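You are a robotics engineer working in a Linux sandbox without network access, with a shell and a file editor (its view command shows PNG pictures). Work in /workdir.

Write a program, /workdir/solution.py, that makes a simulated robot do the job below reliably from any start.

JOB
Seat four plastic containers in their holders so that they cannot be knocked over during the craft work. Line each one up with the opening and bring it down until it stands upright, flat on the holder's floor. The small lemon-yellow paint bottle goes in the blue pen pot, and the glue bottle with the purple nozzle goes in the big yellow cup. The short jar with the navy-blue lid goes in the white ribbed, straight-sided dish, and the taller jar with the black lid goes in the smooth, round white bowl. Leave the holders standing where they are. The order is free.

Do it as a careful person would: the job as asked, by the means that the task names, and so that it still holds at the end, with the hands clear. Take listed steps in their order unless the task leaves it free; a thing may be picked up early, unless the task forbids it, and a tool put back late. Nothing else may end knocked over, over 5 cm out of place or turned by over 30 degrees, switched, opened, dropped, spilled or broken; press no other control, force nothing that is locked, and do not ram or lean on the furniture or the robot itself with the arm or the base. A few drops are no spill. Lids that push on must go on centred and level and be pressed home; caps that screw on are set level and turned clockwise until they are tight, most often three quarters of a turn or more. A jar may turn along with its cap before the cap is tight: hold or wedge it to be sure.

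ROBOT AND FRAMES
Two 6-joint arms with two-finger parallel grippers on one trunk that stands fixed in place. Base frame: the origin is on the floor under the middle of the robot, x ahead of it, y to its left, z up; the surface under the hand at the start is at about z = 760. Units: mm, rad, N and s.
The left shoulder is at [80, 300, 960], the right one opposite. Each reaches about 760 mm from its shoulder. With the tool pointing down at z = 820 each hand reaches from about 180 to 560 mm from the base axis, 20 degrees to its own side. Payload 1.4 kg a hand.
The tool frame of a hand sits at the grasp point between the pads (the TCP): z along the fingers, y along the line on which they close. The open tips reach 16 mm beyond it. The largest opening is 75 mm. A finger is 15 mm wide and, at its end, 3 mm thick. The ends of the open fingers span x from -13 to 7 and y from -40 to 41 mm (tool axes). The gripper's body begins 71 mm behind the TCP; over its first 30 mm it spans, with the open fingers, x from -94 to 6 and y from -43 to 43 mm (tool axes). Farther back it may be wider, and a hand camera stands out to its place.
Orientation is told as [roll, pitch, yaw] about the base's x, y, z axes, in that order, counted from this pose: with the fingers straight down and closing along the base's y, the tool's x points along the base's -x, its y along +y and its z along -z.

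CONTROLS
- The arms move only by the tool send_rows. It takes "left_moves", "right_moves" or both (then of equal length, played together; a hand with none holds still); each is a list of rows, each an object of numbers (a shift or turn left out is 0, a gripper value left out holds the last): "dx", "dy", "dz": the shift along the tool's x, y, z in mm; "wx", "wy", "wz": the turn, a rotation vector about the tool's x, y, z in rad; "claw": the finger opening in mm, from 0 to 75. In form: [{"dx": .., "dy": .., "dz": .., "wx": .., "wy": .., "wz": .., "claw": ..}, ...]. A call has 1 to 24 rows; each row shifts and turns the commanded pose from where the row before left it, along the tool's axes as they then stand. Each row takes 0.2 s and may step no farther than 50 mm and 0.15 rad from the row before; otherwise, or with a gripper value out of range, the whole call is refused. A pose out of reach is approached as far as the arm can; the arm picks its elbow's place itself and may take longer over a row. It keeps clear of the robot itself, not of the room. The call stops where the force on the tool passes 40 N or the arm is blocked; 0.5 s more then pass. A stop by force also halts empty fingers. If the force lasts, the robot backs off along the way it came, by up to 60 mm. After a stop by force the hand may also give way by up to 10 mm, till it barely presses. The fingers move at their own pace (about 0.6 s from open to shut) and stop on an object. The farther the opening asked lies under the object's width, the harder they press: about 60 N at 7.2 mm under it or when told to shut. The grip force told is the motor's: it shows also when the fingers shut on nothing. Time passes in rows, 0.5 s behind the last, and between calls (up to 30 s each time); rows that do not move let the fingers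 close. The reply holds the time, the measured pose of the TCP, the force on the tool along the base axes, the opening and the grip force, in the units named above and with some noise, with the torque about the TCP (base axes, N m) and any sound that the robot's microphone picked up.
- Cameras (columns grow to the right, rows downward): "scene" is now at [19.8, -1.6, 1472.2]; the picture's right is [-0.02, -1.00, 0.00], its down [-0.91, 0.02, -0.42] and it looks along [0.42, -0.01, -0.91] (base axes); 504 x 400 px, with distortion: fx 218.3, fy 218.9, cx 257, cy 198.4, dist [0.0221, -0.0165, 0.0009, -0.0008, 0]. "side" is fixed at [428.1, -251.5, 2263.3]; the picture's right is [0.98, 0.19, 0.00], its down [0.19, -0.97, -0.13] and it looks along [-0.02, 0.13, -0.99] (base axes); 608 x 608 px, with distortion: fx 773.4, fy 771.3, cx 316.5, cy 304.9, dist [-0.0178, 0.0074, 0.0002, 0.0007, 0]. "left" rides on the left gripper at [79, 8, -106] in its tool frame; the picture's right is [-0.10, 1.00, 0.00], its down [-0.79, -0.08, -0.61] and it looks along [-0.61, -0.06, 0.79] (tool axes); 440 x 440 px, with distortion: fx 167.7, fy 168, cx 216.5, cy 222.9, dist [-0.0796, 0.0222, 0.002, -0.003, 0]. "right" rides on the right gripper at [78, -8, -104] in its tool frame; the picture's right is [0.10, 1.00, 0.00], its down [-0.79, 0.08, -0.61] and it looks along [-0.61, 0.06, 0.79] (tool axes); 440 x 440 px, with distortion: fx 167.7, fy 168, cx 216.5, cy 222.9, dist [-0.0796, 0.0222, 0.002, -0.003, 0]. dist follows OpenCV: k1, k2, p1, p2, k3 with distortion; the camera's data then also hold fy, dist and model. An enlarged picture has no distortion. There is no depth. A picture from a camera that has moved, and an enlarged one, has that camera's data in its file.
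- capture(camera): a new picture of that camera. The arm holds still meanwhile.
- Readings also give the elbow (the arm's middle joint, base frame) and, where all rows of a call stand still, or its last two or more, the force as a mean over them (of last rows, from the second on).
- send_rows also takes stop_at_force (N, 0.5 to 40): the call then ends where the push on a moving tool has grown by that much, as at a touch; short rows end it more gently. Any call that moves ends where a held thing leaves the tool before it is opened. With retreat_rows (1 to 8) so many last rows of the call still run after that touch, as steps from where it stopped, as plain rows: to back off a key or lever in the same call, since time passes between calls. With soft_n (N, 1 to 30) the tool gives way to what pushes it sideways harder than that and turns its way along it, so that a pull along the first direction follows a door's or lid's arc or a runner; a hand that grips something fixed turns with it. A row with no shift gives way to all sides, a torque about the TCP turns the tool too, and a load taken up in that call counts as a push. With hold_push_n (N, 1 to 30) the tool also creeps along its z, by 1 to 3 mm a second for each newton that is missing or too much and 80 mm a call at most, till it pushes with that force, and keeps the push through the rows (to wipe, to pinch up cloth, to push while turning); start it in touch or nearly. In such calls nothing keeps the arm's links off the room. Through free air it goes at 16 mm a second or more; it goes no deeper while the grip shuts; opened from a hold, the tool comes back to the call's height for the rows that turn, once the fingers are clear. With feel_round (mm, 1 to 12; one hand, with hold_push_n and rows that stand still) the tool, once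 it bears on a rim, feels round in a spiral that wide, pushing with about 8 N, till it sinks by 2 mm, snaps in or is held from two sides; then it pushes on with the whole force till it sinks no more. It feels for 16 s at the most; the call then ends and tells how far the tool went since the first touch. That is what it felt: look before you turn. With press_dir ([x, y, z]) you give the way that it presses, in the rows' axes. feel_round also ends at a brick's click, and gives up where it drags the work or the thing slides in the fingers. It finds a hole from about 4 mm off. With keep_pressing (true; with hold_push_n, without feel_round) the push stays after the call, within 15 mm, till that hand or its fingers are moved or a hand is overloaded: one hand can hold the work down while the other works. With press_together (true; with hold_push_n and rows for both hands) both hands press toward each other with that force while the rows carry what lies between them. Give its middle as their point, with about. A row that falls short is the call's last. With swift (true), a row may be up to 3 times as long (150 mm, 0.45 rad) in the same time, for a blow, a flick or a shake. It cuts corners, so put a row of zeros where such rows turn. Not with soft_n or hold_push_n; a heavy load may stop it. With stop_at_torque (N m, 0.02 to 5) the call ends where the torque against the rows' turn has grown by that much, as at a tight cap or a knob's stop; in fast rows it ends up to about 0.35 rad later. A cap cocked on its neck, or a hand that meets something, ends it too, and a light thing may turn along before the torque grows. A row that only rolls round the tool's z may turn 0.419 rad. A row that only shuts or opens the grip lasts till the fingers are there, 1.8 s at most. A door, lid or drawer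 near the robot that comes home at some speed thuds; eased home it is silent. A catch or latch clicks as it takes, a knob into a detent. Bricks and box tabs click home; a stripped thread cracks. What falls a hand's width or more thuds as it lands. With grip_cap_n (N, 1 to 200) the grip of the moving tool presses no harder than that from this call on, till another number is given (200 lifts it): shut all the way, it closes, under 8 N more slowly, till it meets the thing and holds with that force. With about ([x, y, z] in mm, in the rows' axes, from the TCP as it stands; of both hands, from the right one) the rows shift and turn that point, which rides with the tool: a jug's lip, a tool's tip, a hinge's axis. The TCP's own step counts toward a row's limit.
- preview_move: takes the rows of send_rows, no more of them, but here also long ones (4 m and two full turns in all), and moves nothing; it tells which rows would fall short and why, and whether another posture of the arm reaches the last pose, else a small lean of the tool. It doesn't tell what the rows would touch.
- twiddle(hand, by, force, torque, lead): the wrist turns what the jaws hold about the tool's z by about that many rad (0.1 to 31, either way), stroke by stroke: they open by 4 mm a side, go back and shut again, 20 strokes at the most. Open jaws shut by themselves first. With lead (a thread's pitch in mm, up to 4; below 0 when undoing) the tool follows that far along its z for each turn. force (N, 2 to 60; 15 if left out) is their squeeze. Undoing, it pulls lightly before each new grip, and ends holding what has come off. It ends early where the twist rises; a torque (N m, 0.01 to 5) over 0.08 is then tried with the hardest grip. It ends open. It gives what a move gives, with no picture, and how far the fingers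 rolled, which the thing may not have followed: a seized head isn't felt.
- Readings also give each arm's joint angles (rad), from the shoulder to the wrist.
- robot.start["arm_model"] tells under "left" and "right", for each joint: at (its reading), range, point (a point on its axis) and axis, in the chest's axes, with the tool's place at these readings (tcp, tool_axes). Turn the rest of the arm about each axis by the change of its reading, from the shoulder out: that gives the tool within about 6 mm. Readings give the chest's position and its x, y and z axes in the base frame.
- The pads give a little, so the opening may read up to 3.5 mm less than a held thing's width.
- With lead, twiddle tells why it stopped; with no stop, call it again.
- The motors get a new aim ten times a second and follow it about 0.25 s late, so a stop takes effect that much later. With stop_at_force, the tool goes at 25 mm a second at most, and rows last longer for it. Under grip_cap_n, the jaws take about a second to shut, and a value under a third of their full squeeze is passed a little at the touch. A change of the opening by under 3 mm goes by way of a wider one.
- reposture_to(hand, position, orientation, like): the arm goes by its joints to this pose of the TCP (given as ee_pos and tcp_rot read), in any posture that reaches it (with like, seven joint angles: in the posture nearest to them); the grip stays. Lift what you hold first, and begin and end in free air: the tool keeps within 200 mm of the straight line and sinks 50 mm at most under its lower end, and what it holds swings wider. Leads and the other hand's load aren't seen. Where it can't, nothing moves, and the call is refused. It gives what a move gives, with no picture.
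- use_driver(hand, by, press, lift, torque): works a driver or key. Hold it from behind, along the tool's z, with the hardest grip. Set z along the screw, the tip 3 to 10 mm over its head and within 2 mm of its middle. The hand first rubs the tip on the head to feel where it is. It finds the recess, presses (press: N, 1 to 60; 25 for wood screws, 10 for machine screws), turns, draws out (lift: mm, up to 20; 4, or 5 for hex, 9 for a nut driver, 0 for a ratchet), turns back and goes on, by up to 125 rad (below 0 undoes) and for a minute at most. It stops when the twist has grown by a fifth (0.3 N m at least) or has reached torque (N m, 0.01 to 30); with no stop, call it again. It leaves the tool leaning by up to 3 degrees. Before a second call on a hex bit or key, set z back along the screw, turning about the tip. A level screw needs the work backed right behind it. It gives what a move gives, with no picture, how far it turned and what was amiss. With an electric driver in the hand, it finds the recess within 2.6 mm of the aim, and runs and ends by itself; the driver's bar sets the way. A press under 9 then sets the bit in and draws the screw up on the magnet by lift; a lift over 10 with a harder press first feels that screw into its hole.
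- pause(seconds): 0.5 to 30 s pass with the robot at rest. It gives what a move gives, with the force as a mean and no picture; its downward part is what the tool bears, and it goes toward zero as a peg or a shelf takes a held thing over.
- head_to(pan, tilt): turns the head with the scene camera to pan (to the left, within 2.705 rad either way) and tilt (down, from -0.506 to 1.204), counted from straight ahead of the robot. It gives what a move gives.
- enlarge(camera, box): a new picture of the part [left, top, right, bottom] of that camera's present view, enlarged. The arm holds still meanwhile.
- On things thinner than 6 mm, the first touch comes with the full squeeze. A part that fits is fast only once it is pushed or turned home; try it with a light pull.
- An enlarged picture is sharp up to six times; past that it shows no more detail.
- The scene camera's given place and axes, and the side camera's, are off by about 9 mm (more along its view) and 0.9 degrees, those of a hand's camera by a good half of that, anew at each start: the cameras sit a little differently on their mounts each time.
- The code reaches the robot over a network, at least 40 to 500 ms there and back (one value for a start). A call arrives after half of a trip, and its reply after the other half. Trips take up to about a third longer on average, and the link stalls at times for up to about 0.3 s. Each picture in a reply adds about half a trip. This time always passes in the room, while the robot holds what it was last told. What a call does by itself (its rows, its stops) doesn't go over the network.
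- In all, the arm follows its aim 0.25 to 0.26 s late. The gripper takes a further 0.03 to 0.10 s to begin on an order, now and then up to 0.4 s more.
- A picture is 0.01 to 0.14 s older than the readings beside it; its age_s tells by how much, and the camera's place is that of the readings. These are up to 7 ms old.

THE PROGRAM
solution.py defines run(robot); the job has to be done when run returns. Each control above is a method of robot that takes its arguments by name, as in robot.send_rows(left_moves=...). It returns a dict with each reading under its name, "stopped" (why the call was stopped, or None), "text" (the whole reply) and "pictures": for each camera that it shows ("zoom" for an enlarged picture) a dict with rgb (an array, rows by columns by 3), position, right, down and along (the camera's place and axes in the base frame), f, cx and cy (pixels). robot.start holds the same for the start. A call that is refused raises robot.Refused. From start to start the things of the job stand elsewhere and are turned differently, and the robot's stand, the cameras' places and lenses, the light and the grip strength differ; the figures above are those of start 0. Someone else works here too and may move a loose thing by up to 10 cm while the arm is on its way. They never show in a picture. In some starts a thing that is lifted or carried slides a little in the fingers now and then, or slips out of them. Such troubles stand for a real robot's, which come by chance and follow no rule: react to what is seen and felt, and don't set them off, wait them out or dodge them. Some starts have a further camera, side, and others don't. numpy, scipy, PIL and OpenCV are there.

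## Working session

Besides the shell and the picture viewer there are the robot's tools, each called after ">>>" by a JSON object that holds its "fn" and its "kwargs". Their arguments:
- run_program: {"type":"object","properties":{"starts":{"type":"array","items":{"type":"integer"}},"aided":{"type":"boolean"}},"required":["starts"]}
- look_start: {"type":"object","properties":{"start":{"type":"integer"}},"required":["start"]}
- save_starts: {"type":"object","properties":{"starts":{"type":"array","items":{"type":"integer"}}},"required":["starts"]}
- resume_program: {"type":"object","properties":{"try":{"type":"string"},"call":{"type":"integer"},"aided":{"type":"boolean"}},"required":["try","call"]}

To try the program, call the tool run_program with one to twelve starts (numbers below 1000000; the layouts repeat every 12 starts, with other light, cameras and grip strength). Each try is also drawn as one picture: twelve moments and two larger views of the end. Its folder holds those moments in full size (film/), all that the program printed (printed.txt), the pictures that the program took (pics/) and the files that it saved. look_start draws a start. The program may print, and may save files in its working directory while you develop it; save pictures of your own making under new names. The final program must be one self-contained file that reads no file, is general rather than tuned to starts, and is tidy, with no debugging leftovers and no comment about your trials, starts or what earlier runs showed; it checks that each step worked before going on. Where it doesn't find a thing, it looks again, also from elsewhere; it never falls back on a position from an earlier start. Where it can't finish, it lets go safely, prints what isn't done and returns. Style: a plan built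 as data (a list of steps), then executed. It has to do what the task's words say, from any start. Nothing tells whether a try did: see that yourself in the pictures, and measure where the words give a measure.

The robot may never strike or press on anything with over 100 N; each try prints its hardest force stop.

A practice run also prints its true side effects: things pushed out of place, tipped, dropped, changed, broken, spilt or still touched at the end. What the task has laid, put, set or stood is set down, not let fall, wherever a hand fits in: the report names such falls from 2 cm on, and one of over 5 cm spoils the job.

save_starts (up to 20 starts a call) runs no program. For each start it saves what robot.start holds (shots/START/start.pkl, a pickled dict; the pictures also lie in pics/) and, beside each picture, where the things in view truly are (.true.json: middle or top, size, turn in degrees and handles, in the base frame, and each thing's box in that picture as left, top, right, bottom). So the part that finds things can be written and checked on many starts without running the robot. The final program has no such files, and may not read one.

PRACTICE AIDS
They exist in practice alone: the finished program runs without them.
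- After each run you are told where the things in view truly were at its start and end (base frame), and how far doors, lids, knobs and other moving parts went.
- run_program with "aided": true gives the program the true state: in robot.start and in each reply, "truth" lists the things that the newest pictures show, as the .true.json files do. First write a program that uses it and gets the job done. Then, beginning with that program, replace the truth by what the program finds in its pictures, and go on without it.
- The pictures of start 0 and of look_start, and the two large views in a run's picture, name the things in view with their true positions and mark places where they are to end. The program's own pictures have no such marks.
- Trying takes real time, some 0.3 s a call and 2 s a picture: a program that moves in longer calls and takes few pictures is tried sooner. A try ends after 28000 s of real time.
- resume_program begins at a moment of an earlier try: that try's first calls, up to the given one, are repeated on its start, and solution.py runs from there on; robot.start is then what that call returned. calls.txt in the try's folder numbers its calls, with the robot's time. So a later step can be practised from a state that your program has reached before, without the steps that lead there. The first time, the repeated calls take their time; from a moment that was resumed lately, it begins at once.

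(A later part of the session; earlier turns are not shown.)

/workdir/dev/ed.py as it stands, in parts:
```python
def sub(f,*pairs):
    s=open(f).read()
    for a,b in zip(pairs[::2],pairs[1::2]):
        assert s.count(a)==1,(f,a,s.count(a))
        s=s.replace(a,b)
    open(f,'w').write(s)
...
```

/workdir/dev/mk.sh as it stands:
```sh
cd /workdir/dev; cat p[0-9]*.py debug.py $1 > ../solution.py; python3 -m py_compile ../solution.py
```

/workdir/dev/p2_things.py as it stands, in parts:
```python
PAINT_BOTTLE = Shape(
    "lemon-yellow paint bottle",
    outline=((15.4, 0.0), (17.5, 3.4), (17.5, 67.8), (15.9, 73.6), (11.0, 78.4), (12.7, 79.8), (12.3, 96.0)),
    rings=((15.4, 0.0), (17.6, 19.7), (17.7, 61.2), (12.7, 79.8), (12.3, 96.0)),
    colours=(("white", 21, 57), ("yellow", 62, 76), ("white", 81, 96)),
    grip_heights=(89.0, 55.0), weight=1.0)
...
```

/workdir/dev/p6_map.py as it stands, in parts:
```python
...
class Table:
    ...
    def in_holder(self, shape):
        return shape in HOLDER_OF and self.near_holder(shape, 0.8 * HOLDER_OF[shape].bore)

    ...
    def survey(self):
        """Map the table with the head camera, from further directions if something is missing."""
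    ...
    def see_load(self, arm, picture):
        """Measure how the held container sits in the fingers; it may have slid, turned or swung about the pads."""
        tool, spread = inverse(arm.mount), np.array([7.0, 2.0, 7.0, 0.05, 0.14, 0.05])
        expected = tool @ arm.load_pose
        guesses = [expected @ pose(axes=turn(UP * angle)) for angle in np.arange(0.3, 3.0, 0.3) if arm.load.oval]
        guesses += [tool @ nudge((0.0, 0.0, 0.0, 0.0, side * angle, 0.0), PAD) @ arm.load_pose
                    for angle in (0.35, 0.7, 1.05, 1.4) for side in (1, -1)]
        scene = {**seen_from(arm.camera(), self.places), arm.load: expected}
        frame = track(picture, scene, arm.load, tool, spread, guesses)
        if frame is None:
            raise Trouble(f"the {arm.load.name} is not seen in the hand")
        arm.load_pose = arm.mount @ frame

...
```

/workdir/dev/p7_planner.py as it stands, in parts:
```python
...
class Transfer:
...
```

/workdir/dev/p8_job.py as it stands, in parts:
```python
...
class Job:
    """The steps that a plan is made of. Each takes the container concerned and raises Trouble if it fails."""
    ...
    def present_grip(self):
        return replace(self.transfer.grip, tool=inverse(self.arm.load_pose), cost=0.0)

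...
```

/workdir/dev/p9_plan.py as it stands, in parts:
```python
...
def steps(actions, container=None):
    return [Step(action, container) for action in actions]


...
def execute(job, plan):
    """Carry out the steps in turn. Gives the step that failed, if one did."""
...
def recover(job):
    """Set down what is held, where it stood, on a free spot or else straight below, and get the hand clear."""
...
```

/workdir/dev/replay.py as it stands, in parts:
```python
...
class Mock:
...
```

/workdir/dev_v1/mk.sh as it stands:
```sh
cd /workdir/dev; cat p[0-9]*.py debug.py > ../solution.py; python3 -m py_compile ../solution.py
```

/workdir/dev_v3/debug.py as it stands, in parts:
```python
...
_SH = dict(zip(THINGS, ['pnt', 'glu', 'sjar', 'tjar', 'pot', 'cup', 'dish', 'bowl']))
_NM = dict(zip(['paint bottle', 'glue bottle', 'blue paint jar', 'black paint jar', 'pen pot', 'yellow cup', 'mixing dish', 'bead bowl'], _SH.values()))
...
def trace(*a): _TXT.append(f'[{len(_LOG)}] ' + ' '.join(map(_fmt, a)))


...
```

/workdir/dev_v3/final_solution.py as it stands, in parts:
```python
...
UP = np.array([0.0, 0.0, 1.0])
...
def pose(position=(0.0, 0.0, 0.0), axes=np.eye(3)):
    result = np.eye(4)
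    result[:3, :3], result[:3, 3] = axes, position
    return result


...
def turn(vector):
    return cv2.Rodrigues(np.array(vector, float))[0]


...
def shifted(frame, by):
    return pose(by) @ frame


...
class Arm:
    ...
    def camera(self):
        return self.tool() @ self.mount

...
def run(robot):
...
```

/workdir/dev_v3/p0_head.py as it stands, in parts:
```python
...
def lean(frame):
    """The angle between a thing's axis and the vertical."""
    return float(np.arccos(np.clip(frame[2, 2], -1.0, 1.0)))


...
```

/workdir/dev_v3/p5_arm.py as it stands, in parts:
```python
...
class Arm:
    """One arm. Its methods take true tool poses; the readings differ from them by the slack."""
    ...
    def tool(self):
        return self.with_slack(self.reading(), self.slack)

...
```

```bash
cd /workdir/dev && grep -E "^\[(19|20|21|22|243|244|245)\]" ../runs/026_start5/trace.txt | grep -E "TRUE|track|closed" | sed 's/  */ /g' | cut -c1-100 | awk '!/search/ || c++%9<3'; python3 - <<'E'
import glob,re,numpy as np
for pat in ('019','02[3456]'):
    v=[]
    for f in glob.glob(f'../runs/{pat}_*/trace.txt'):
        v+=[(float(a),int(b)) for a,b in re.findall(r'track stay .* tjar=(\d\.\d\d) tjar=(\d+)',open(f).read())]
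    print(pat,len(v),np.percentile(v,[3,10,25,50,75],axis=0).T.round(2).tolist())
E
```

```text
[19] closed 67.30 53.00
[20] TRUE tjar [444.0, 327.0, 804.0] 0 
[21] TRUE tjar [443.0, 327.0, 804.0] 0 
[21] track stay [ 0.9 -0. 0.2] [ 0.1 -0.3 -0. ] tjar=0.31 tjar=182
[21] track search [6.5 0.6 6.5] [-1.2 8.6 0.9] tjar=0.44 tjar=197
[21] track search [ 6. -0.6 9.3] [-1.9 -5.9 2.7] tjar=0.48 tjar=163
[21] track search [15. 0.4 13.3] [ 1.6 -22.7 -0.1] tjar=0.30 tjar=194
[22] TRUE tjar [444.0, 327.0, 805.0] 0 
[243] TRUE tjar [418.0, 140.0, 804.0] 0 
[243] closed 66.20 53.40
[244] TRUE tjar [415.0, 141.0, 805.0] 1 
[245] track stay [-0.3 -0.1 0.1] [ 0.1 0.1 -0.1] tjar=0.26 tjar=191
[245] track search [ 3.5 -1.6 9.2] [ 0.7 7. -0.3] tjar=0.47 tjar=209
[245] track search [11.7 1. 8.5] [-0.8 -2.6 0.8] tjar=0.49 tjar=176
[245] track search [14.7 -0.4 6.9] [ 0.7 11.1 -0.2] tjar=0.46 tjar=176
019 6 [[0.7, 0.71, 0.72, 0.74, 0.77], [161.2, 171.0, 185.25, 186.0, 186.75]]
02[3456] 109 [[0.48, 0.64, 0.69, 0.73, 0.77], [151.48, 171.6, 191.0, 200.0, 211.0]]
```

```bash
cd /workdir/dev && python3 - <<'E'
from ed import *
sub('p6_map.py','''        guesses = [expected @ pose(axes=turn(UP * angle))''','''        guesses = [shifted(expected, -depth * UP @ arm.camera()[:3, :3]) for depth in (18.0, 32.0)]
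        guesses += [expected @ pose(axes=turn(UP * angle))''')
E
cat > rp2.py <<'E'
import replay,tools,sys
_p=tools.plan_for
tools.plan_for=lambda cs:_p([c for c in cs if c in (tools.TALL_JAR,tools.SHORT_JAR)])
tools.run(replay.Mock(sys.argv[1],int(sys.argv[2])))
E
python3 rp2.py 026_start5 21 -v | tail -12 | sed 's/  */ /g' | cut -c1-110; python3 final.py; md5sum ../solution.py; rm -rf ../dev_v4; mkdir ../dev_v4; cp p[0-9]*.py ../solution.py ../dev_v4/; diff ../dev_v3/final_solution.py ../solution.py | grep -c '^[<>]'
```

```text
 closed 67.30 53.00
LIFT tjar
 track stay [ 0.9 -0. 0.2] [ 0.1 -0.3 -0. ] tjar=0.31 tjar=182
 track search [6.5 0.6 6.5] [-1.2 8.6 0.9] tjar=0.44 tjar=197
 track search [19.1 0.5 8.9] [-0.1 2.1 0. ] tjar=0.66 tjar=233
 slid tjar 0.52
 table [-0.6 16. 4.4] [-0.5 -1.7 1.1] bowl=0.62/86 dish=0.62/86
CHECK_HOLD tjar
check_hold: the jar with the black lid has slid too far to be carried
TROUBLE the jar with the black lid has slid too far to be carried
SINK tjar
replay ends at 21 send_rows
unused ['_', '__init__', '_eye']
undefined ['refusal', 'trouble']
lines 1658 long []
89955c2e4d6d25d909e1e608a44df4eb  ../solution.py
72
```

>>> {"fn": "run_program", "kwargs": {"starts": [48,50,51,52,53,54,43,44,45,46,47]}}

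```text
start 48: the program ran to its end; ended at 430 s after 214 calls; force stops 0; side effects: none; picture: runs/027_start48/film.png
truly, at the start (base frame, mm): paint bottle middle [423.0, 22.0, 806.0], turned 131.0 degrees; pen pot middle [552.0, -121.0, 809.0], turned 76.0 degrees; blue paint jar middle [430.0, 130.0, 788.0], turned -90.0 degrees; mixing dish middle [549.0, 76.0, 783.0], turned 47.0 degrees; glue bottle middle [390.0, -71.0, 847.0], turned 177.0 degrees; yellow cup middle [514.0, -398.0, 835.0], turned 78.0 degrees; black paint jar middle [408.0, 361.0, 804.0], turned -92.0 degrees; bead bowl middle [575.0, 293.0, 785.0], turned -85.0 degrees; black paint lid middle [408.0, 361.0, 845.0], turned -92.0 degrees; blue paint lid middle [430.0, 130.0, 813.0], turned -90.0 degrees; bottle cap middle [423.0, 22.0, 848.0], turned 131.0 degrees; small wooden heart middle [679.0, 410.0, 763.0], turned -80.0 degrees; pine plaque middle [730.0, 270.0, 766.0], turned -90.0 degrees; wooden star middle [743.0, 476.0, 763.0], turned -70.0 degrees; fine brush middle [749.0, 141.0, 764.0], turned -2.0 degrees; slatted wooden heart middle [829.0, -218.0, 764.0], turned 154.0 degrees
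truly, at the end (base frame, mm): paint bottle middle [557.0, -120.0, 810.0], turned 109.0 degrees; pen pot middle [552.0, -121.0, 809.0], turned 76.0 degrees; blue paint jar middle [549.0, 73.0, 796.0], turned -86.0 degrees; mixing dish middle [549.0, 75.0, 783.0], turned 47.0 degrees; glue bottle middle [515.0, -398.0, 883.0], turned 135.0 degrees; yellow cup middle [515.0, -398.0, 835.0], turned 77.0 degrees; black paint jar middle [575.0, 293.0, 818.0], turned -117.0 degrees; bead bowl middle [576.0, 293.0, 785.0], turned -85.0 degrees
lift: the glue bottle slipped out of the fingers
lift: the lemon-yellow paint bottle slipped out of the fingers
carry: the jar with the black lid slipped out of the fingers

start 50: the program ran to its end; ended at 302 s after 177 calls; force stops 0; side effects: none; picture: runs/027_start50/film.png
truly, at the start (base frame, mm): paint bottle middle [531.0, -54.0, 806.0], turned -102.0 degrees; pen pot middle [618.0, -137.0, 809.0], turned 177.0 degrees; blue paint jar middle [480.0, 130.0, 788.0], turned -90.0 degrees; mixing dish middle [600.0, 87.0, 783.0], turned -127.0 degrees; glue bottle middle [427.0, -143.0, 847.0], turned 141.0 degrees; yellow cup middle [581.0, -336.0, 835.0], turned -60.0 degrees; black paint jar middle [491.0, 310.0, 804.0], turned -88.0 degrees; bead bowl middle [622.0, 241.0, 785.0], turned -76.0 degrees; black paint lid middle [491.0, 310.0, 845.0], turned -88.0 degrees; blue paint lid middle [480.0, 130.0, 813.0], turned -90.0 degrees; bottle cap middle [531.0, -54.0, 848.0], turned -102.0 degrees; small wooden heart middle [729.0, 410.0, 763.0], turned -80.0 degrees; pine plaque middle [780.0, 270.0, 766.0], turned -90.0 degrees; wooden star middle [793.0, 476.0, 763.0], turned -70.0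 degrees
truly, at the end (base frame, mm): paint bottle middle [618.0, -137.0, 810.0], turned -108.0 degrees; pen pot middle [618.0, -137.0, 809.0], turned 177.0 degrees; blue paint jar middle [600.0, 88.0, 796.0], turned -89.0 degrees; mixing dish middle [600.0, 87.0, 783.0], turned -127.0 degrees; glue bottle middle [582.0, -337.0, 884.0], turned 117.0 degrees; yellow cup middle [582.0, -338.0, 835.0], turned -59.0 degrees; black paint jar middle [622.0, 241.0, 818.0], turned -104.0 degrees; bead bowl middle [622.0, 241.0, 785.0], turned -76.0 degrees
lift: the glue bottle slipped out of the fingers

start 51: the program ran to its end; ended at 392 s after 218 calls; force stops 0; side effects: none; picture: runs/027_start51/film.png
truly, at the start (base frame, mm): paint bottle middle [441.0, 8.0, 806.0], turned -36.0 degrees; pen pot middle [592.0, -109.0, 809.0], turned 48.0 degrees; blue paint jar middle [480.0, 130.0, 788.0], turned -90.0 degrees; mixing dish middle [624.0, 110.0, 783.0], turned -127.0 degrees; glue bottle middle [573.0, -228.0, 847.0], turned -148.0 degrees; yellow cup middle [549.0, -379.0, 835.0], turned -173.0 degrees; black paint jar middle [481.0, 395.0, 804.0], turned -51.0 degrees; bead bowl middle [487.0, 269.0, 785.0], turned -175.0 degrees; black paint lid middle [481.0, 395.0, 845.0], turned -51.0 degrees; blue paint lid middle [480.0, 130.0, 813.0], turned -90.0 degrees; bottle cap middle [441.0, 8.0, 848.0], turned -36.0 degrees; small wooden heart middle [729.0, 410.0, 763.0], turned -80.0 degrees; pine plaque middle [780.0, 270.0, 766.0], turned -90.0 degrees; wooden star middle [793.0, 476.0, 763.0], turned -70.0 degrees
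truly, at the end (base frame, mm): paint bottle middle [596.0, -108.0, 810.0], turned 43.0 degrees; pen pot middle [592.0, -109.0, 809.0], turned 48.0 degrees; blue paint jar middle [624.0, 111.0, 796.0], turned -89.0 degrees; mixing dish middle [624.0, 110.0, 783.0], turned -127.0 degrees; glue bottle middle [548.0, -378.0, 883.0], turned -164.0 degrees; yellow cup middle [547.0, -379.0, 835.0], turned -173.0 degrees; black paint jar middle [487.0, 269.0, 818.0], turned -67.0 degrees; bead bowl middle [487.0, 269.0, 785.0], turned -175.0 degrees; black paint lid middle [486.0, 269.0, 859.0], turned -67.0 degrees
carry: the lemon-yellow paint bottle slipped out of the fingers

start 52: the program ran to its end; ended at 360 s after 202 calls; force stops 0; side effects: none; picture: runs/027_start52/film.png
truly, at the start (base frame, mm): paint bottle middle [451.0, -109.0, 806.0], turned 32.0 degrees; pen pot middle [545.0, -131.0, 809.0], turned -64.0 degrees; blue paint jar middle [430.0, 80.0, 788.0], turned -90.0 degrees; mixing dish middle [538.0, 21.0, 783.0], turned -162.0 degrees; glue bottle middle [407.0, -208.0, 847.0], turned -38.0 degrees; yellow cup middle [475.0, -350.0, 835.0], turned -84.0 degrees; black paint jar middle [438.0, 199.0, 804.0], turned 9.0 degrees; bead bowl middle [566.0, 275.0, 785.0], turned -73.0 degrees; black paint lid middle [438.0, 199.0, 845.0], turned 9.0 degrees; blue paint lid middle [430.0, 80.0, 813.0], turned -90.0 degrees; bottle cap middle [451.0, -109.0, 848.0], turned 32.0 degrees; small wooden heart middle [679.0, 360.0, 763.0], turned -80.0 degrees; pine plaque middle [730.0, 220.0, 766.0], turned -90.0 degrees; wooden star middle [743.0, 426.0, 763.0], turned -70.0 degrees; fine brush middle [749.0, 91.0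, 764.0], turned -2.0 degrees; wooden tag middle [810.0, 370.0, 763.0], turned -102.0 degrees
truly, at the end (base frame, mm): paint bottle middle [548.0, -130.0, 810.0], turned 26.0 degrees; pen pot middle [545.0, -131.0, 809.0], turned -64.0 degrees; blue paint jar middle [537.0, 19.0, 796.0], turned -91.0 degrees; mixing dish middle [538.0, 22.0, 783.0], turned -161.0 degrees; glue bottle middle [478.0, -351.0, 884.0], turned -60.0 degrees; yellow cup middle [478.0, -350.0, 835.0], turned -83.0 degrees; black paint jar middle [566.0, 275.0, 818.0], turned 23.0 degrees; bead bowl middle [566.0, 275.0, 785.0], turned -73.0 degrees
carry: the jar with the navy-blue lid slipped out of the fingers
carry: the jar with the navy-blue lid slipped out of the fingers

start 53: the program ran to its end; ended at 684 s after 344 calls; force stops 0; side effects: lemon bottle tipped; picture: runs/027_start53/film.png
truly, at the start (base frame, mm): paint bottle middle [399.0, -18.0, 806.0], turned -168.0 degrees; pen pot middle [529.0, -35.0, 809.0], turned 70.0 degrees; blue paint jar middle [430.0, 130.0, 788.0], turned -90.0 degrees; mixing dish middle [562.0, 111.0, 783.0], turned -118.0 degrees; glue bottle middle [386.0, -238.0, 847.0], turned -89.0 degrees; yellow cup middle [475.0, -354.0, 835.0], turned -177.0 degrees; black paint jar middle [445.0, 328.0, 804.0], turned -141.0 degrees; bead bowl middle [568.0, 299.0, 785.0], turned 4.0 degrees; black paint lid middle [445.0, 328.0, 845.0], turned -141.0 degrees; blue paint lid middle [430.0, 130.0, 813.0], turned -90.0 degrees; bottle cap middle [399.0, -18.0, 848.0], turned -168.0 degrees; small wooden heart middle [679.0, 410.0, 763.0], turned -80.0 degrees; pine plaque middle [730.0, 270.0, 766.0], turned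 -90.0 degrees; wooden star middle [743.0, 476.0, 763.0], turned -70.0 degrees; fine brush middle [749.0, 141.0, 764.0], turned -2.0 degrees; wooden tag middle [810.0, 420.0, 763.0], turned -102.0 degrees
truly, at the end (base frame, mm): paint bottle middle [237.0, 235.0, 17.0], turned -131.0 degrees; pen pot middle [529.0, -35.0, 809.0], turned 70.0 degrees; blue paint jar middle [560.0, 112.0, 796.0], turned -86.0 degrees; mixing dish middle [562.0, 111.0, 783.0], turned -118.0 degrees; glue bottle middle [482.0, -355.0, 883.0], turned -106.0 degrees; yellow cup middle [484.0, -355.0, 835.0], turned -176.0 degrees; black paint jar middle [568.0, 299.0, 818.0], turned -147.0 degrees; bead bowl middle [568.0, 299.0, 785.0], turned 4.0 degrees
carry: the lemon-yellow paint bottle slipped out of the fingers
find: the lemon-yellow paint bottle was not found
find: the lemon-yellow paint bottle was not found
find: the lemon-yellow paint bottle was not found
find: the lemon-yellow paint bottle was not found
find: the lemon-yellow paint bottle was not found
find: the lemon-yellow paint bottle was not found
find: the lemon-yellow paint bottle was not found
Not done: the lemon-yellow paint bottle is not seated in the blue pen pot.

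start 54: the program ran to its end; ended at 752 s after 352 calls; force stops 0; side effects: lemon bottle tipped; picture: runs/027_start54/film.png
truly, at the start (base frame, mm): paint bottle middle [427.0, 44.0, 806.0], turned 130.0 degrees; pen pot middle [600.0, -157.0, 809.0], turned -52.0 degrees; blue paint jar middle [480.0, 130.0, 788.0], turned -90.0 degrees; mixing dish middle [623.0, 125.0, 783.0], turned -76.0 degrees; glue bottle middle [468.0, -115.0, 847.0], turned -45.0 degrees; yellow cup middle [530.0, -317.0, 835.0], turned -18.0 degrees; black paint jar middle [442.0, 307.0, 804.0], turned 46.0 degrees; bead bowl middle [603.0, 360.0, 785.0], turned 51.0 degrees; black paint lid middle [442.0, 307.0, 845.0], turned 46.0 degrees; blue paint lid middle [480.0, 130.0, 813.0], turned -90.0 degrees; bottle cap middle [427.0, 44.0, 848.0], turned 130.0 degrees; small wooden heart middle [729.0, 410.0, 763.0], turned -80.0 degrees; pine plaque middle [780.0, 270.0, 766.0], turned -90.0 degrees; wooden star middle [793.0, 476.0, 763.0], turned -70.0 degrees
truly, at the end (base frame, mm): paint bottle middle [571.0, 215.0, 17.0], turned -127.0 degrees; pen pot middle [600.0, -157.0, 809.0], turned -52.0 degrees; blue paint jar middle [621.0, 127.0, 796.0], turned -86.0 degrees; mixing dish middle [623.0, 125.0, 783.0], turned -76.0 degrees; glue bottle middle [532.0, -317.0, 884.0], turned -67.0 degrees; yellow cup middle [532.0, -317.0, 835.0], turned -18.0 degrees; black paint jar middle [603.0, 360.0, 818.0], turned 52.0 degrees; bead bowl middle [603.0, 360.0, 785.0], turned 51.0 degrees
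carry: the lemon-yellow paint bottle slipped out of the fingers
find: the lemon-yellow paint bottle was not found
find: the lemon-yellow paint bottle was not found
find: the lemon-yellow paint bottle was not found
find: the lemon-yellow paint bottle was not found
find: the lemon-yellow paint bottle was not found
find: the lemon-yellow paint bottle was not found
find: the lemon-yellow paint bottle was not found
Not done: the lemon-yellow paint bottle is not seated in the blue pen pot.

start 43: the program ran to its end; ended at 288 s after 155 calls; force stops 0; side effects: none; picture: runs/027_start43/film.png
truly, at the start (base frame, mm): paint bottle middle [439.0, 24.0, 806.0], turned -50.0 degrees; pen pot middle [522.0, -175.0, 809.0], turned 173.0 degrees; blue paint jar middle [430.0, 130.0, 788.0], turned -90.0 degrees; mixing dish middle [570.0, 113.0, 783.0], turned -44.0 degrees; glue bottle middle [413.0, -216.0, 847.0], turned -176.0 degrees; yellow cup middle [515.0, -359.0, 835.0], turned -44.0 degrees; black paint jar middle [416.0, 317.0, 804.0], turned 64.0 degrees; bead bowl middle [601.0, 273.0, 785.0], turned 98.0 degrees; black paint lid middle [416.0, 317.0, 845.0], turned 64.0 degrees; blue paint lid middle [430.0, 130.0, 813.0], turned -90.0 degrees; bottle cap middle [439.0, 24.0, 848.0], turned -51.0 degrees; small wooden heart middle [679.0, 410.0, 763.0], turned -80.0 degrees; pine plaque middle [730.0, 270.0, 766.0], turned -90.0 degrees; wooden star middle [743.0, 476.0, 763.0], turned -70.0 degrees; fine brush middle [749.0, 141.0, 764.0], turned -2.0 degrees; slatted wooden heart middle [829.0, -218.0, 764.0], turned 154.0 degrees
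truly, at the end (base frame, mm): paint bottle middle [527.0, -173.0, 810.0], turned -66.0 degrees; pen pot middle [522.0, -175.0, 809.0], turned 173.0 degrees; blue paint jar middle [573.0, 113.0, 796.0], turned -87.0 degrees; mixing dish middle [570.0, 113.0, 783.0], turned -43.0 degrees; glue bottle middle [518.0, -360.0, 883.0], turned 157.0 degrees; yellow cup middle [519.0, -360.0, 835.0], turned -43.0 degrees; black paint jar middle [601.0, 273.0, 818.0], turned 58.0 degrees; bead bowl middle [601.0, 273.0, 785.0], turned 98.0 degrees

start 44: the program ran to its end; ended at 252 s after 150 calls; force stops 0; side effects: none; picture: runs/027_start44/film.png
truly, at the start (base frame, mm): paint bottle middle [561.0, 46.0, 806.0], turned -157.0 degrees; pen pot middle [483.0, -67.0, 809.0], turned -44.0 degrees; blue paint jar middle [430.0, 180.0, 788.0], turned -90.0 degrees; mixing dish middle [550.0, 159.0, 783.0], turned -15.0 degrees; glue bottle middle [412.0, 35.0, 847.0], turned -15.0 degrees; yellow cup middle [527.0, -252.0, 835.0], turned 58.0 degrees; black paint jar middle [402.0, 345.0, 804.0], turned 144.0 degrees; bead bowl middle [543.0, 421.0, 785.0], turned 102.0 degrees; black paint lid middle [402.0, 345.0, 845.0], turned 144.0 degrees; blue paint lid middle [430.0, 180.0, 813.0], turned -90.0 degrees; bottle cap middle [561.0, 46.0, 848.0], turned -157.0 degrees; small wooden heart middle [679.0, 460.0, 763.0], turned -80.0 degrees; pine plaque middle [730.0, 320.0, 766.0], turned -90.0 degrees; fine brush middle [749.0, 191.0, 764.0], turned -2.0 degrees; wooden star middle [743.0, 526.0, 763.0], turned -70.0 degrees; wide brush middle [760.0, 146.0, 765.0], turned 2.0 degrees
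truly, at the end (base frame, mm): paint bottle middle [486.0, -69.0, 810.0], turned -172.0 degrees; pen pot middle [483.0, -67.0, 809.0], turned -44.0 degrees; blue paint jar middle [553.0, 162.0, 796.0], turned -96.0 degrees; mixing dish middle [550.0, 160.0, 783.0], turned -15.0 degrees; glue bottle middle [527.0, -251.0, 883.0], turned -49.0 degrees; yellow cup middle [527.0, -252.0, 835.0], turned 59.0 degrees; black paint jar middle [543.0, 421.0, 818.0], turned 148.0 degrees; bead bowl middle [544.0, 421.0, 785.0], turned 102.0 degrees; black paint lid middle [543.0, 421.0, 859.0], turned 148.0 degrees

start 45: the program ran to its end; ended at 290 s after 149 calls; force stops 0; side effects: none; picture: runs/027_start45/film.png
truly, at the start (base frame, mm): paint bottle middle [454.0, 39.0, 806.0], turned 167.0 degrees; pen pot middle [503.0, -84.0, 809.0], turned -159.0 degrees; blue paint jar middle [430.0, 180.0, 788.0], turned -90.0 degrees; mixing dish middle [561.0, 43.0, 783.0], turned 91.0 degrees; glue bottle middle [497.0, -193.0, 847.0], turned 52.0 degrees; yellow cup middle [514.0, -344.0, 835.0], turned -111.0 degrees; black paint jar middle [440.0, 444.0, 804.0], turned 134.0 degrees; bead bowl middle [444.0, 302.0, 785.0], turned 101.0 degrees; blue paint lid middle [430.0, 180.0, 813.0], turned -90.0 degrees; black paint lid middle [440.0, 444.0, 845.0], turned 134.0 degrees; bottle cap middle [454.0, 39.0, 848.0], turned 167.0 degrees; small wooden heart middle [679.0, 460.0, 763.0], turned -80.0 degrees; pine plaque middle [730.0, 320.0, 766.0], turned -90.0 degrees; fine brush middle [749.0, 191.0, 764.0], turned -2.0 degrees; wooden star middle [743.0, 526.0, 763.0], turned -70.0 degrees; wide brush middle [760.0, 146.0,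 765.0], turned 2.0 degrees
truly, at the end (base frame, mm): paint bottle middle [507.0, -84.0, 810.0], turned 151.0 degrees; pen pot middle [503.0, -84.0, 809.0], turned -159.0 degrees; blue paint jar middle [564.0, 42.0, 796.0], turned -116.0 degrees; mixing dish middle [561.0, 43.0, 783.0], turned 91.0 degrees; glue bottle middle [515.0, -345.0, 883.0], turned 34.0 degrees; yellow cup middle [515.0, -344.0, 835.0], turned -111.0 degrees; black paint jar middle [444.0, 302.0, 818.0], turned 118.0 degrees; bead bowl middle [444.0, 302.0, 785.0], turned 101.0 degrees; black paint lid middle [444.0, 301.0, 859.0], turned 118.0 degrees

start 46: the program ran to its end; ended at 287 s after 151 calls; force stops 0; side effects: none; picture: runs/027_start46/film.png
truly, at the start (base frame, mm): paint bottle middle [446.0, 20.0, 806.0], turned -152.0 degrees; pen pot middle [599.0, -116.0, 809.0], turned 164.0 degrees; blue paint jar middle [480.0, 130.0, 788.0], turned -90.0 degrees; mixing dish middle [595.0, 69.0, 783.0], turned -174.0 degrees; glue bottle middle [462.0, -124.0, 847.0], turned -125.0 degrees; yellow cup middle [466.0, -295.0, 835.0], turned -9.0 degrees; black paint jar middle [458.0, 283.0, 804.0], turned -21.0 degrees; bead bowl middle [595.0, 237.0, 785.0], turned 20.0 degrees; black paint lid middle [458.0, 283.0, 845.0], turned -21.0 degrees; blue paint lid middle [480.0, 130.0, 813.0], turned -90.0 degrees; bottle cap middle [446.0, 20.0, 848.0], turned -152.0 degrees; small wooden heart middle [729.0, 410.0, 763.0], turned -80.0 degrees; pine plaque middle [780.0, 270.0, 766.0], turned -90.0 degrees; wooden star middle [793.0, 476.0, 763.0], turned -70.0 degrees
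truly, at the end (base frame, mm): paint bottle middle [603.0, -114.0, 810.0], turned -168.0 degrees; pen pot middle [599.0, -116.0, 809.0], turned 164.0 degrees; blue paint jar middle [593.0, 70.0, 796.0], turned -88.0 degrees; mixing dish middle [595.0, 69.0, 783.0], turned -174.0 degrees; glue bottle middle [468.0, -295.0, 883.0], turned -153.0 degrees; yellow cup middle [468.0, -294.0, 835.0], turned -9.0 degrees; black paint jar middle [595.0, 237.0, 818.0], turned -27.0 degrees; bead bowl middle [595.0, 237.0, 785.0], turned 20.0 degrees

start 47: the program ran to its end; ended at 250 s after 147 calls; force stops 0; side effects: none; picture: runs/027_start47/film.png
truly, at the start (base frame, mm): paint bottle middle [393.0, -36.0, 806.0], turned 156.0 degrees; pen pot middle [535.0, -67.0, 809.0], turned -29.0 degrees; blue paint jar middle [430.0, 130.0, 788.0], turned -90.0 degrees; mixing dish middle [544.0, 56.0, 783.0], turned -70.0 degrees; glue bottle middle [403.0, -256.0, 847.0], turned -31.0 degrees; yellow cup middle [537.0, -286.0, 835.0], turned -173.0 degrees; black paint jar middle [427.0, 382.0, 804.0], turned 3.0 degrees; bead bowl middle [603.0, 286.0, 785.0], turned -96.0 degrees; black paint lid middle [427.0, 382.0, 845.0], turned 3.0 degrees; blue paint lid middle [430.0, 130.0, 813.0], turned -90.0 degrees; bottle cap middle [393.0, -36.0, 848.0], turned 156.0 degrees; small wooden heart middle [679.0, 410.0, 763.0], turned -80.0 degrees; pine plaque middle [730.0, 270.0, 766.0], turned -90.0 degrees; fine brush middle [749.0, 141.0, 764.0], turned -2.0 degrees; wooden tag middle [810.0, 420.0, 763.0], turned -102.0 degrees
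truly, at the end (base frame, mm): paint bottle middle [540.0, -65.0, 810.0], turned 150.0 degrees; pen pot middle [535.0, -67.0, 809.0], turned -29.0 degrees; blue paint jar middle [545.0, 56.0, 796.0], turned -96.0 degrees; mixing dish middle [544.0, 56.0, 783.0], turned -70.0 degrees; glue bottle middle [538.0, -286.0, 883.0], turned -39.0 degrees; yellow cup middle [539.0, -286.0, 835.0], turned -174.0 degrees; black paint jar middle [603.0, 286.0, 818.0], turned -13.0 degrees; bead bowl middle [603.0, 286.0, 785.0], turned -96.0 degrees
```

```bash
cd /workdir/dev && cat > watch.py <<'E'


# ---- practice only: carry the paint bottle there and back, and film what it does if it falls
_send0 = Arm.send


def _watch_send(self, rows, aim, **options):
    held, load_pose = self.load, self.load_pose
    try:
        _send0(self, rows, aim, **options)
    except Trouble:
        if held and not self.load:
            trace('      FELL', held, (self.tool() @ load_pose)[:3, 3], 'lean %.1f' % np.degrees(lean(self.tool() @ load_pose)))
            t0 = self.state['clock']
            for k in range(7):
                r = self.robot.capture(camera=self.name if k % 3 < 2 else 'scene')
                t = [(t['centre'], t['tilt'], t['yaw']) for t in r['truth'] if _NM.get(t['name']) == _SH[held]]
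                trace('      SEEN %.1f' % (r.get('clock', t0) - t0), *t)
                _tm.sleep(0.15 * k)
        raise


Arm.send = _watch_send


def _back(job, container):
    job.transfer = Transfer(job.present_grip(), job.origin, 0.0)


def _run(robot):
    job = Job(robot)
    execute(job, steps((Job.clear_view, Job.survey)))
    for _ in range(6):
        if PAINT_BOTTLE in job.table.missing: break
        if lean(job.table.places[PAINT_BOTTLE]) > 0.1 or job.table.in_holder(PAINT_BOTTLE): break
        if execute(job, steps((Job.choose, Job.approach, Job.grasp, Job.lift, Job.check_hold, Job.carry, _back, Job.carry, Job.lower, Job.release), PAINT_BOTTLE)):
            recover(job); job.survey(None)
E
sh mk.sh watch.py; grep -h -A6 "DROP pnt" ../runs/016_*/trace.txt | grep -E "DROP|TRUE" | sed 's/  */ /g' | cut -c1-70
```

```text
[62] DROP pnt 4
[63] TRUE pnt [362.0, -48.0, 777.0] 90 -10.00
[64] TRUE pnt [453.0, -252.0, 25.0] 105 -100.00
[65] TRUE pnt [445.0, -282.0, 17.0] 91 42.00
[57] DROP pnt 6
[58] TRUE pnt [460.0, -28.0, 777.0] 91 -163.00
```

>>> {"fn": "run_program", "kwargs": {"starts": [53,54,51], "aided": true}}

```text
start 53: the program ran to its end; ended at 301 s after 184 calls; force stops 0; side effects: none; picture: runs/028_start53/film.png
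truly, at the start (base frame, mm): paint bottle middle [399.0, -18.0, 806.0], turned -168.0 degrees; pen pot middle [529.0, -35.0, 809.0], turned 70.0 degrees; blue paint jar middle [430.0, 130.0, 788.0], turned -90.0 degrees; mixing dish middle [562.0, 111.0, 783.0], turned -118.0 degrees; glue bottle middle [386.0, -238.0, 847.0], turned -89.0 degrees; yellow cup middle [475.0, -354.0, 835.0], turned -177.0 degrees; black paint jar middle [445.0, 328.0, 804.0], turned -141.0 degrees; bead bowl middle [568.0, 299.0, 785.0], turned 4.0 degrees; black paint lid middle [445.0, 328.0, 845.0], turned -141.0 degrees; blue paint lid middle [430.0, 130.0, 813.0], turned -90.0 degrees; bottle cap middle [399.0, -18.0, 848.0], turned -168.0 degrees; small wooden heart middle [679.0, 410.0, 763.0], turned -80.0 degrees; pine plaque middle [730.0, 270.0, 766.0], turned -90.0 degrees; wooden star middle [743.0, 476.0, 763.0], turned -70.0 degrees; fine brush middle [749.0, 141.0, 764.0], turned -2.0 degrees; wooden tag middle [810.0, 420.0, 763.0], turned -102.0 degrees
truly, at the end (base frame, mm): paint bottle middle [424.0, -6.0, 806.0], turned -163.0 degrees; pen pot middle [529.0, -35.0, 809.0], turned 70.0 degrees; blue paint jar middle [430.0, 130.0, 788.0], turned -90.0 degrees; mixing dish middle [562.0, 111.0, 783.0], turned -118.0 degrees; glue bottle middle [386.0, -238.0, 847.0], turned -89.0 degrees; yellow cup middle [475.0, -354.0, 835.0], turned -177.0 degrees; black paint jar middle [445.0, 328.0, 804.0], turned -141.0 degrees; bead bowl middle [568.0, 299.0, 785.0], turned 4.0 degrees; bottle cap middle [424.0, -6.0, 848.0], turned -163.0 degrees; blue paint lid middle [430.0, 130.0, 813.0], turned -90.0 degrees; black paint lid middle [445.0, 328.0, 845.0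], turned -141.0 degrees; fine brush middle [749.0, 141.0, 764.0], turned -2.0 degrees; wide brush middle [760.0, 96.0, 765.0], turned 2.0 degrees; teal flat brush middle [779.0, 39.0, 764.0], turned 7.0 degrees; pine plaque middle [730.0, 270.0, 766.0], turned -90.0 degrees

start 54: the program ran to its end; ended at 342 s after 189 calls; force stops 0; side effects: none; picture: runs/028_start54/film.png
truly, at the start (base frame, mm): paint bottle middle [427.0, 44.0, 806.0], turned 130.0 degrees; pen pot middle [600.0, -157.0, 809.0], turned -52.0 degrees; blue paint jar middle [480.0, 130.0, 788.0], turned -90.0 degrees; mixing dish middle [623.0, 125.0, 783.0], turned -76.0 degrees; glue bottle middle [468.0, -115.0, 847.0], turned -45.0 degrees; yellow cup middle [530.0, -317.0, 835.0], turned -18.0 degrees; black paint jar middle [442.0, 307.0, 804.0], turned 46.0 degrees; bead bowl middle [603.0, 360.0, 785.0], turned 51.0 degrees; black paint lid middle [442.0, 307.0, 845.0], turned 46.0 degrees; blue paint lid middle [480.0, 130.0, 813.0], turned -90.0 degrees; bottle cap middle [427.0, 44.0, 848.0], turned 130.0 degrees; small wooden heart middle [729.0, 410.0, 763.0], turned -80.0 degrees; pine plaque middle [780.0, 270.0, 766.0], turned -90.0 degrees; wooden star middle [793.0, 476.0, 763.0], turned -70.0 degrees
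truly, at the end (base frame, mm): paint bottle middle [450.0, 64.0, 806.0], turned 123.0 degrees; pen pot middle [600.0, -157.0, 809.0], turned -52.0 degrees; blue paint jar middle [480.0, 130.0, 788.0], turned -90.0 degrees; mixing dish middle [623.0, 125.0, 783.0], turned -76.0 degrees; glue bottle middle [468.0, -115.0, 847.0], turned -45.0 degrees; yellow cup middle [530.0, -317.0, 835.0], turned -18.0 degrees; black paint jar middle [442.0, 307.0, 804.0], turned 46.0 degrees; bead bowl middle [603.0, 360.0, 785.0], turned 51.0 degrees; bottle cap middle [450.0, 64.0, 848.0], turned 123.0 degrees; blue paint lid middle [480.0, 130.0, 813.0], turned -90.0 degrees; black paint lid middle [442.0, 307.0, 845.0], turned 46.0 degrees; fine brush middle [799.0, 141.0, 764.0], turned -2.0 degrees; wide brush middle [810.0, 96.0, 765.0], turned 2.0 degrees; pine plaque middle [780.0, 270.0, 766.0], turned -90.0 degrees; teal flat brush middle [829.0, 39.0, 764.0], turned 7.0 degrees

start 51: the program ran to its end; ended at 322 s after 183 calls; force stops 0; side effects: none; picture: runs/028_start51/film.png
truly, at the start (base frame, mm): paint bottle middle [441.0, 8.0, 806.0], turned -36.0 degrees; pen pot middle [592.0, -109.0, 809.0], turned 48.0 degrees; blue paint jar middle [480.0, 130.0, 788.0], turned -90.0 degrees; mixing dish middle [624.0, 110.0, 783.0], turned -127.0 degrees; glue bottle middle [573.0, -228.0, 847.0], turned -148.0 degrees; yellow cup middle [549.0, -379.0, 835.0], turned -173.0 degrees; black paint jar middle [481.0, 395.0, 804.0], turned -51.0 degrees; bead bowl middle [487.0, 269.0, 785.0], turned -175.0 degrees; black paint lid middle [481.0, 395.0, 845.0], turned -51.0 degrees; blue paint lid middle [480.0, 130.0, 813.0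], turned -90.0 degrees; bottle cap middle [441.0, 8.0, 848.0], turned -36.0 degrees; small wooden heart middle [729.0, 410.0, 763.0], turned -80.0 degrees; pine plaque middle [780.0, 270.0, 766.0], turned -90.0 degrees; wooden star middle [793.0, 476.0, 763.0], turned -70.0 degrees
truly, at the end (base frame, mm): paint bottle middle [463.0, 29.0, 806.0], turned -43.0 degrees; pen pot middle [592.0, -109.0, 809.0], turned 48.0 degrees; blue paint jar middle [480.0, 130.0, 788.0], turned -90.0 degrees; mixing dish middle [624.0, 110.0, 783.0], turned -127.0 degrees; glue bottle middle [573.0, -228.0, 847.0], turned -148.0 degrees; yellow cup middle [549.0, -379.0, 835.0], turned -173.0 degrees; black paint jar middle [481.0, 395.0, 804.0], turned -51.0 degrees; bead bowl middle [487.0, 269.0, 785.0], turned -175.0 degrees; bottle cap middle [463.0, 29.0, 848.0], turned -43.0 degrees; blue paint lid middle [480.0, 130.0, 813.0], turned -90.0 degrees; black paint lid middle [481.0, 395.0, 845.0], turned -51.0 degrees; fine brush middle [799.0, 141.0, 764.0], turned -2.0 degrees; wide brush middle [810.0, 96.0, 765.0], turned 2.0 degrees; teal flat brush middle [829.0, 39.0, 764.0], turned 7.0 degrees; pine plaque middle [780.0, 270.0, 766.0], turned -90.0 degrees
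```

```bash
cd /workdir/dev && for f in ../runs/028_*/trace.txt; do echo $f; grep -E "FELL|SEEN|STOP|TROUBLE|GRASP" $f | sed 's/  */ /g' | cut -c1-75; done
```

```text
../runs/028_start51/trace.txt
[15] GRASP pnt
[42] GRASP pnt
[72] GRASP pnt
[101] GRASP pnt
[130] GRASP pnt
[159] GRASP pnt
../runs/028_start53/trace.txt
[15] GRASP pnt
[43] GRASP pnt
[72] GRASP pnt
[101] GRASP pnt
[130] GRASP pnt
[159] GRASP pnt
../runs/028_start54/trace.txt
[15] GRASP pnt
[45] GRASP pnt
[74] GRASP pnt
[102] GRASP pnt
[136] GRASP pnt
[165] GRASP pnt
```

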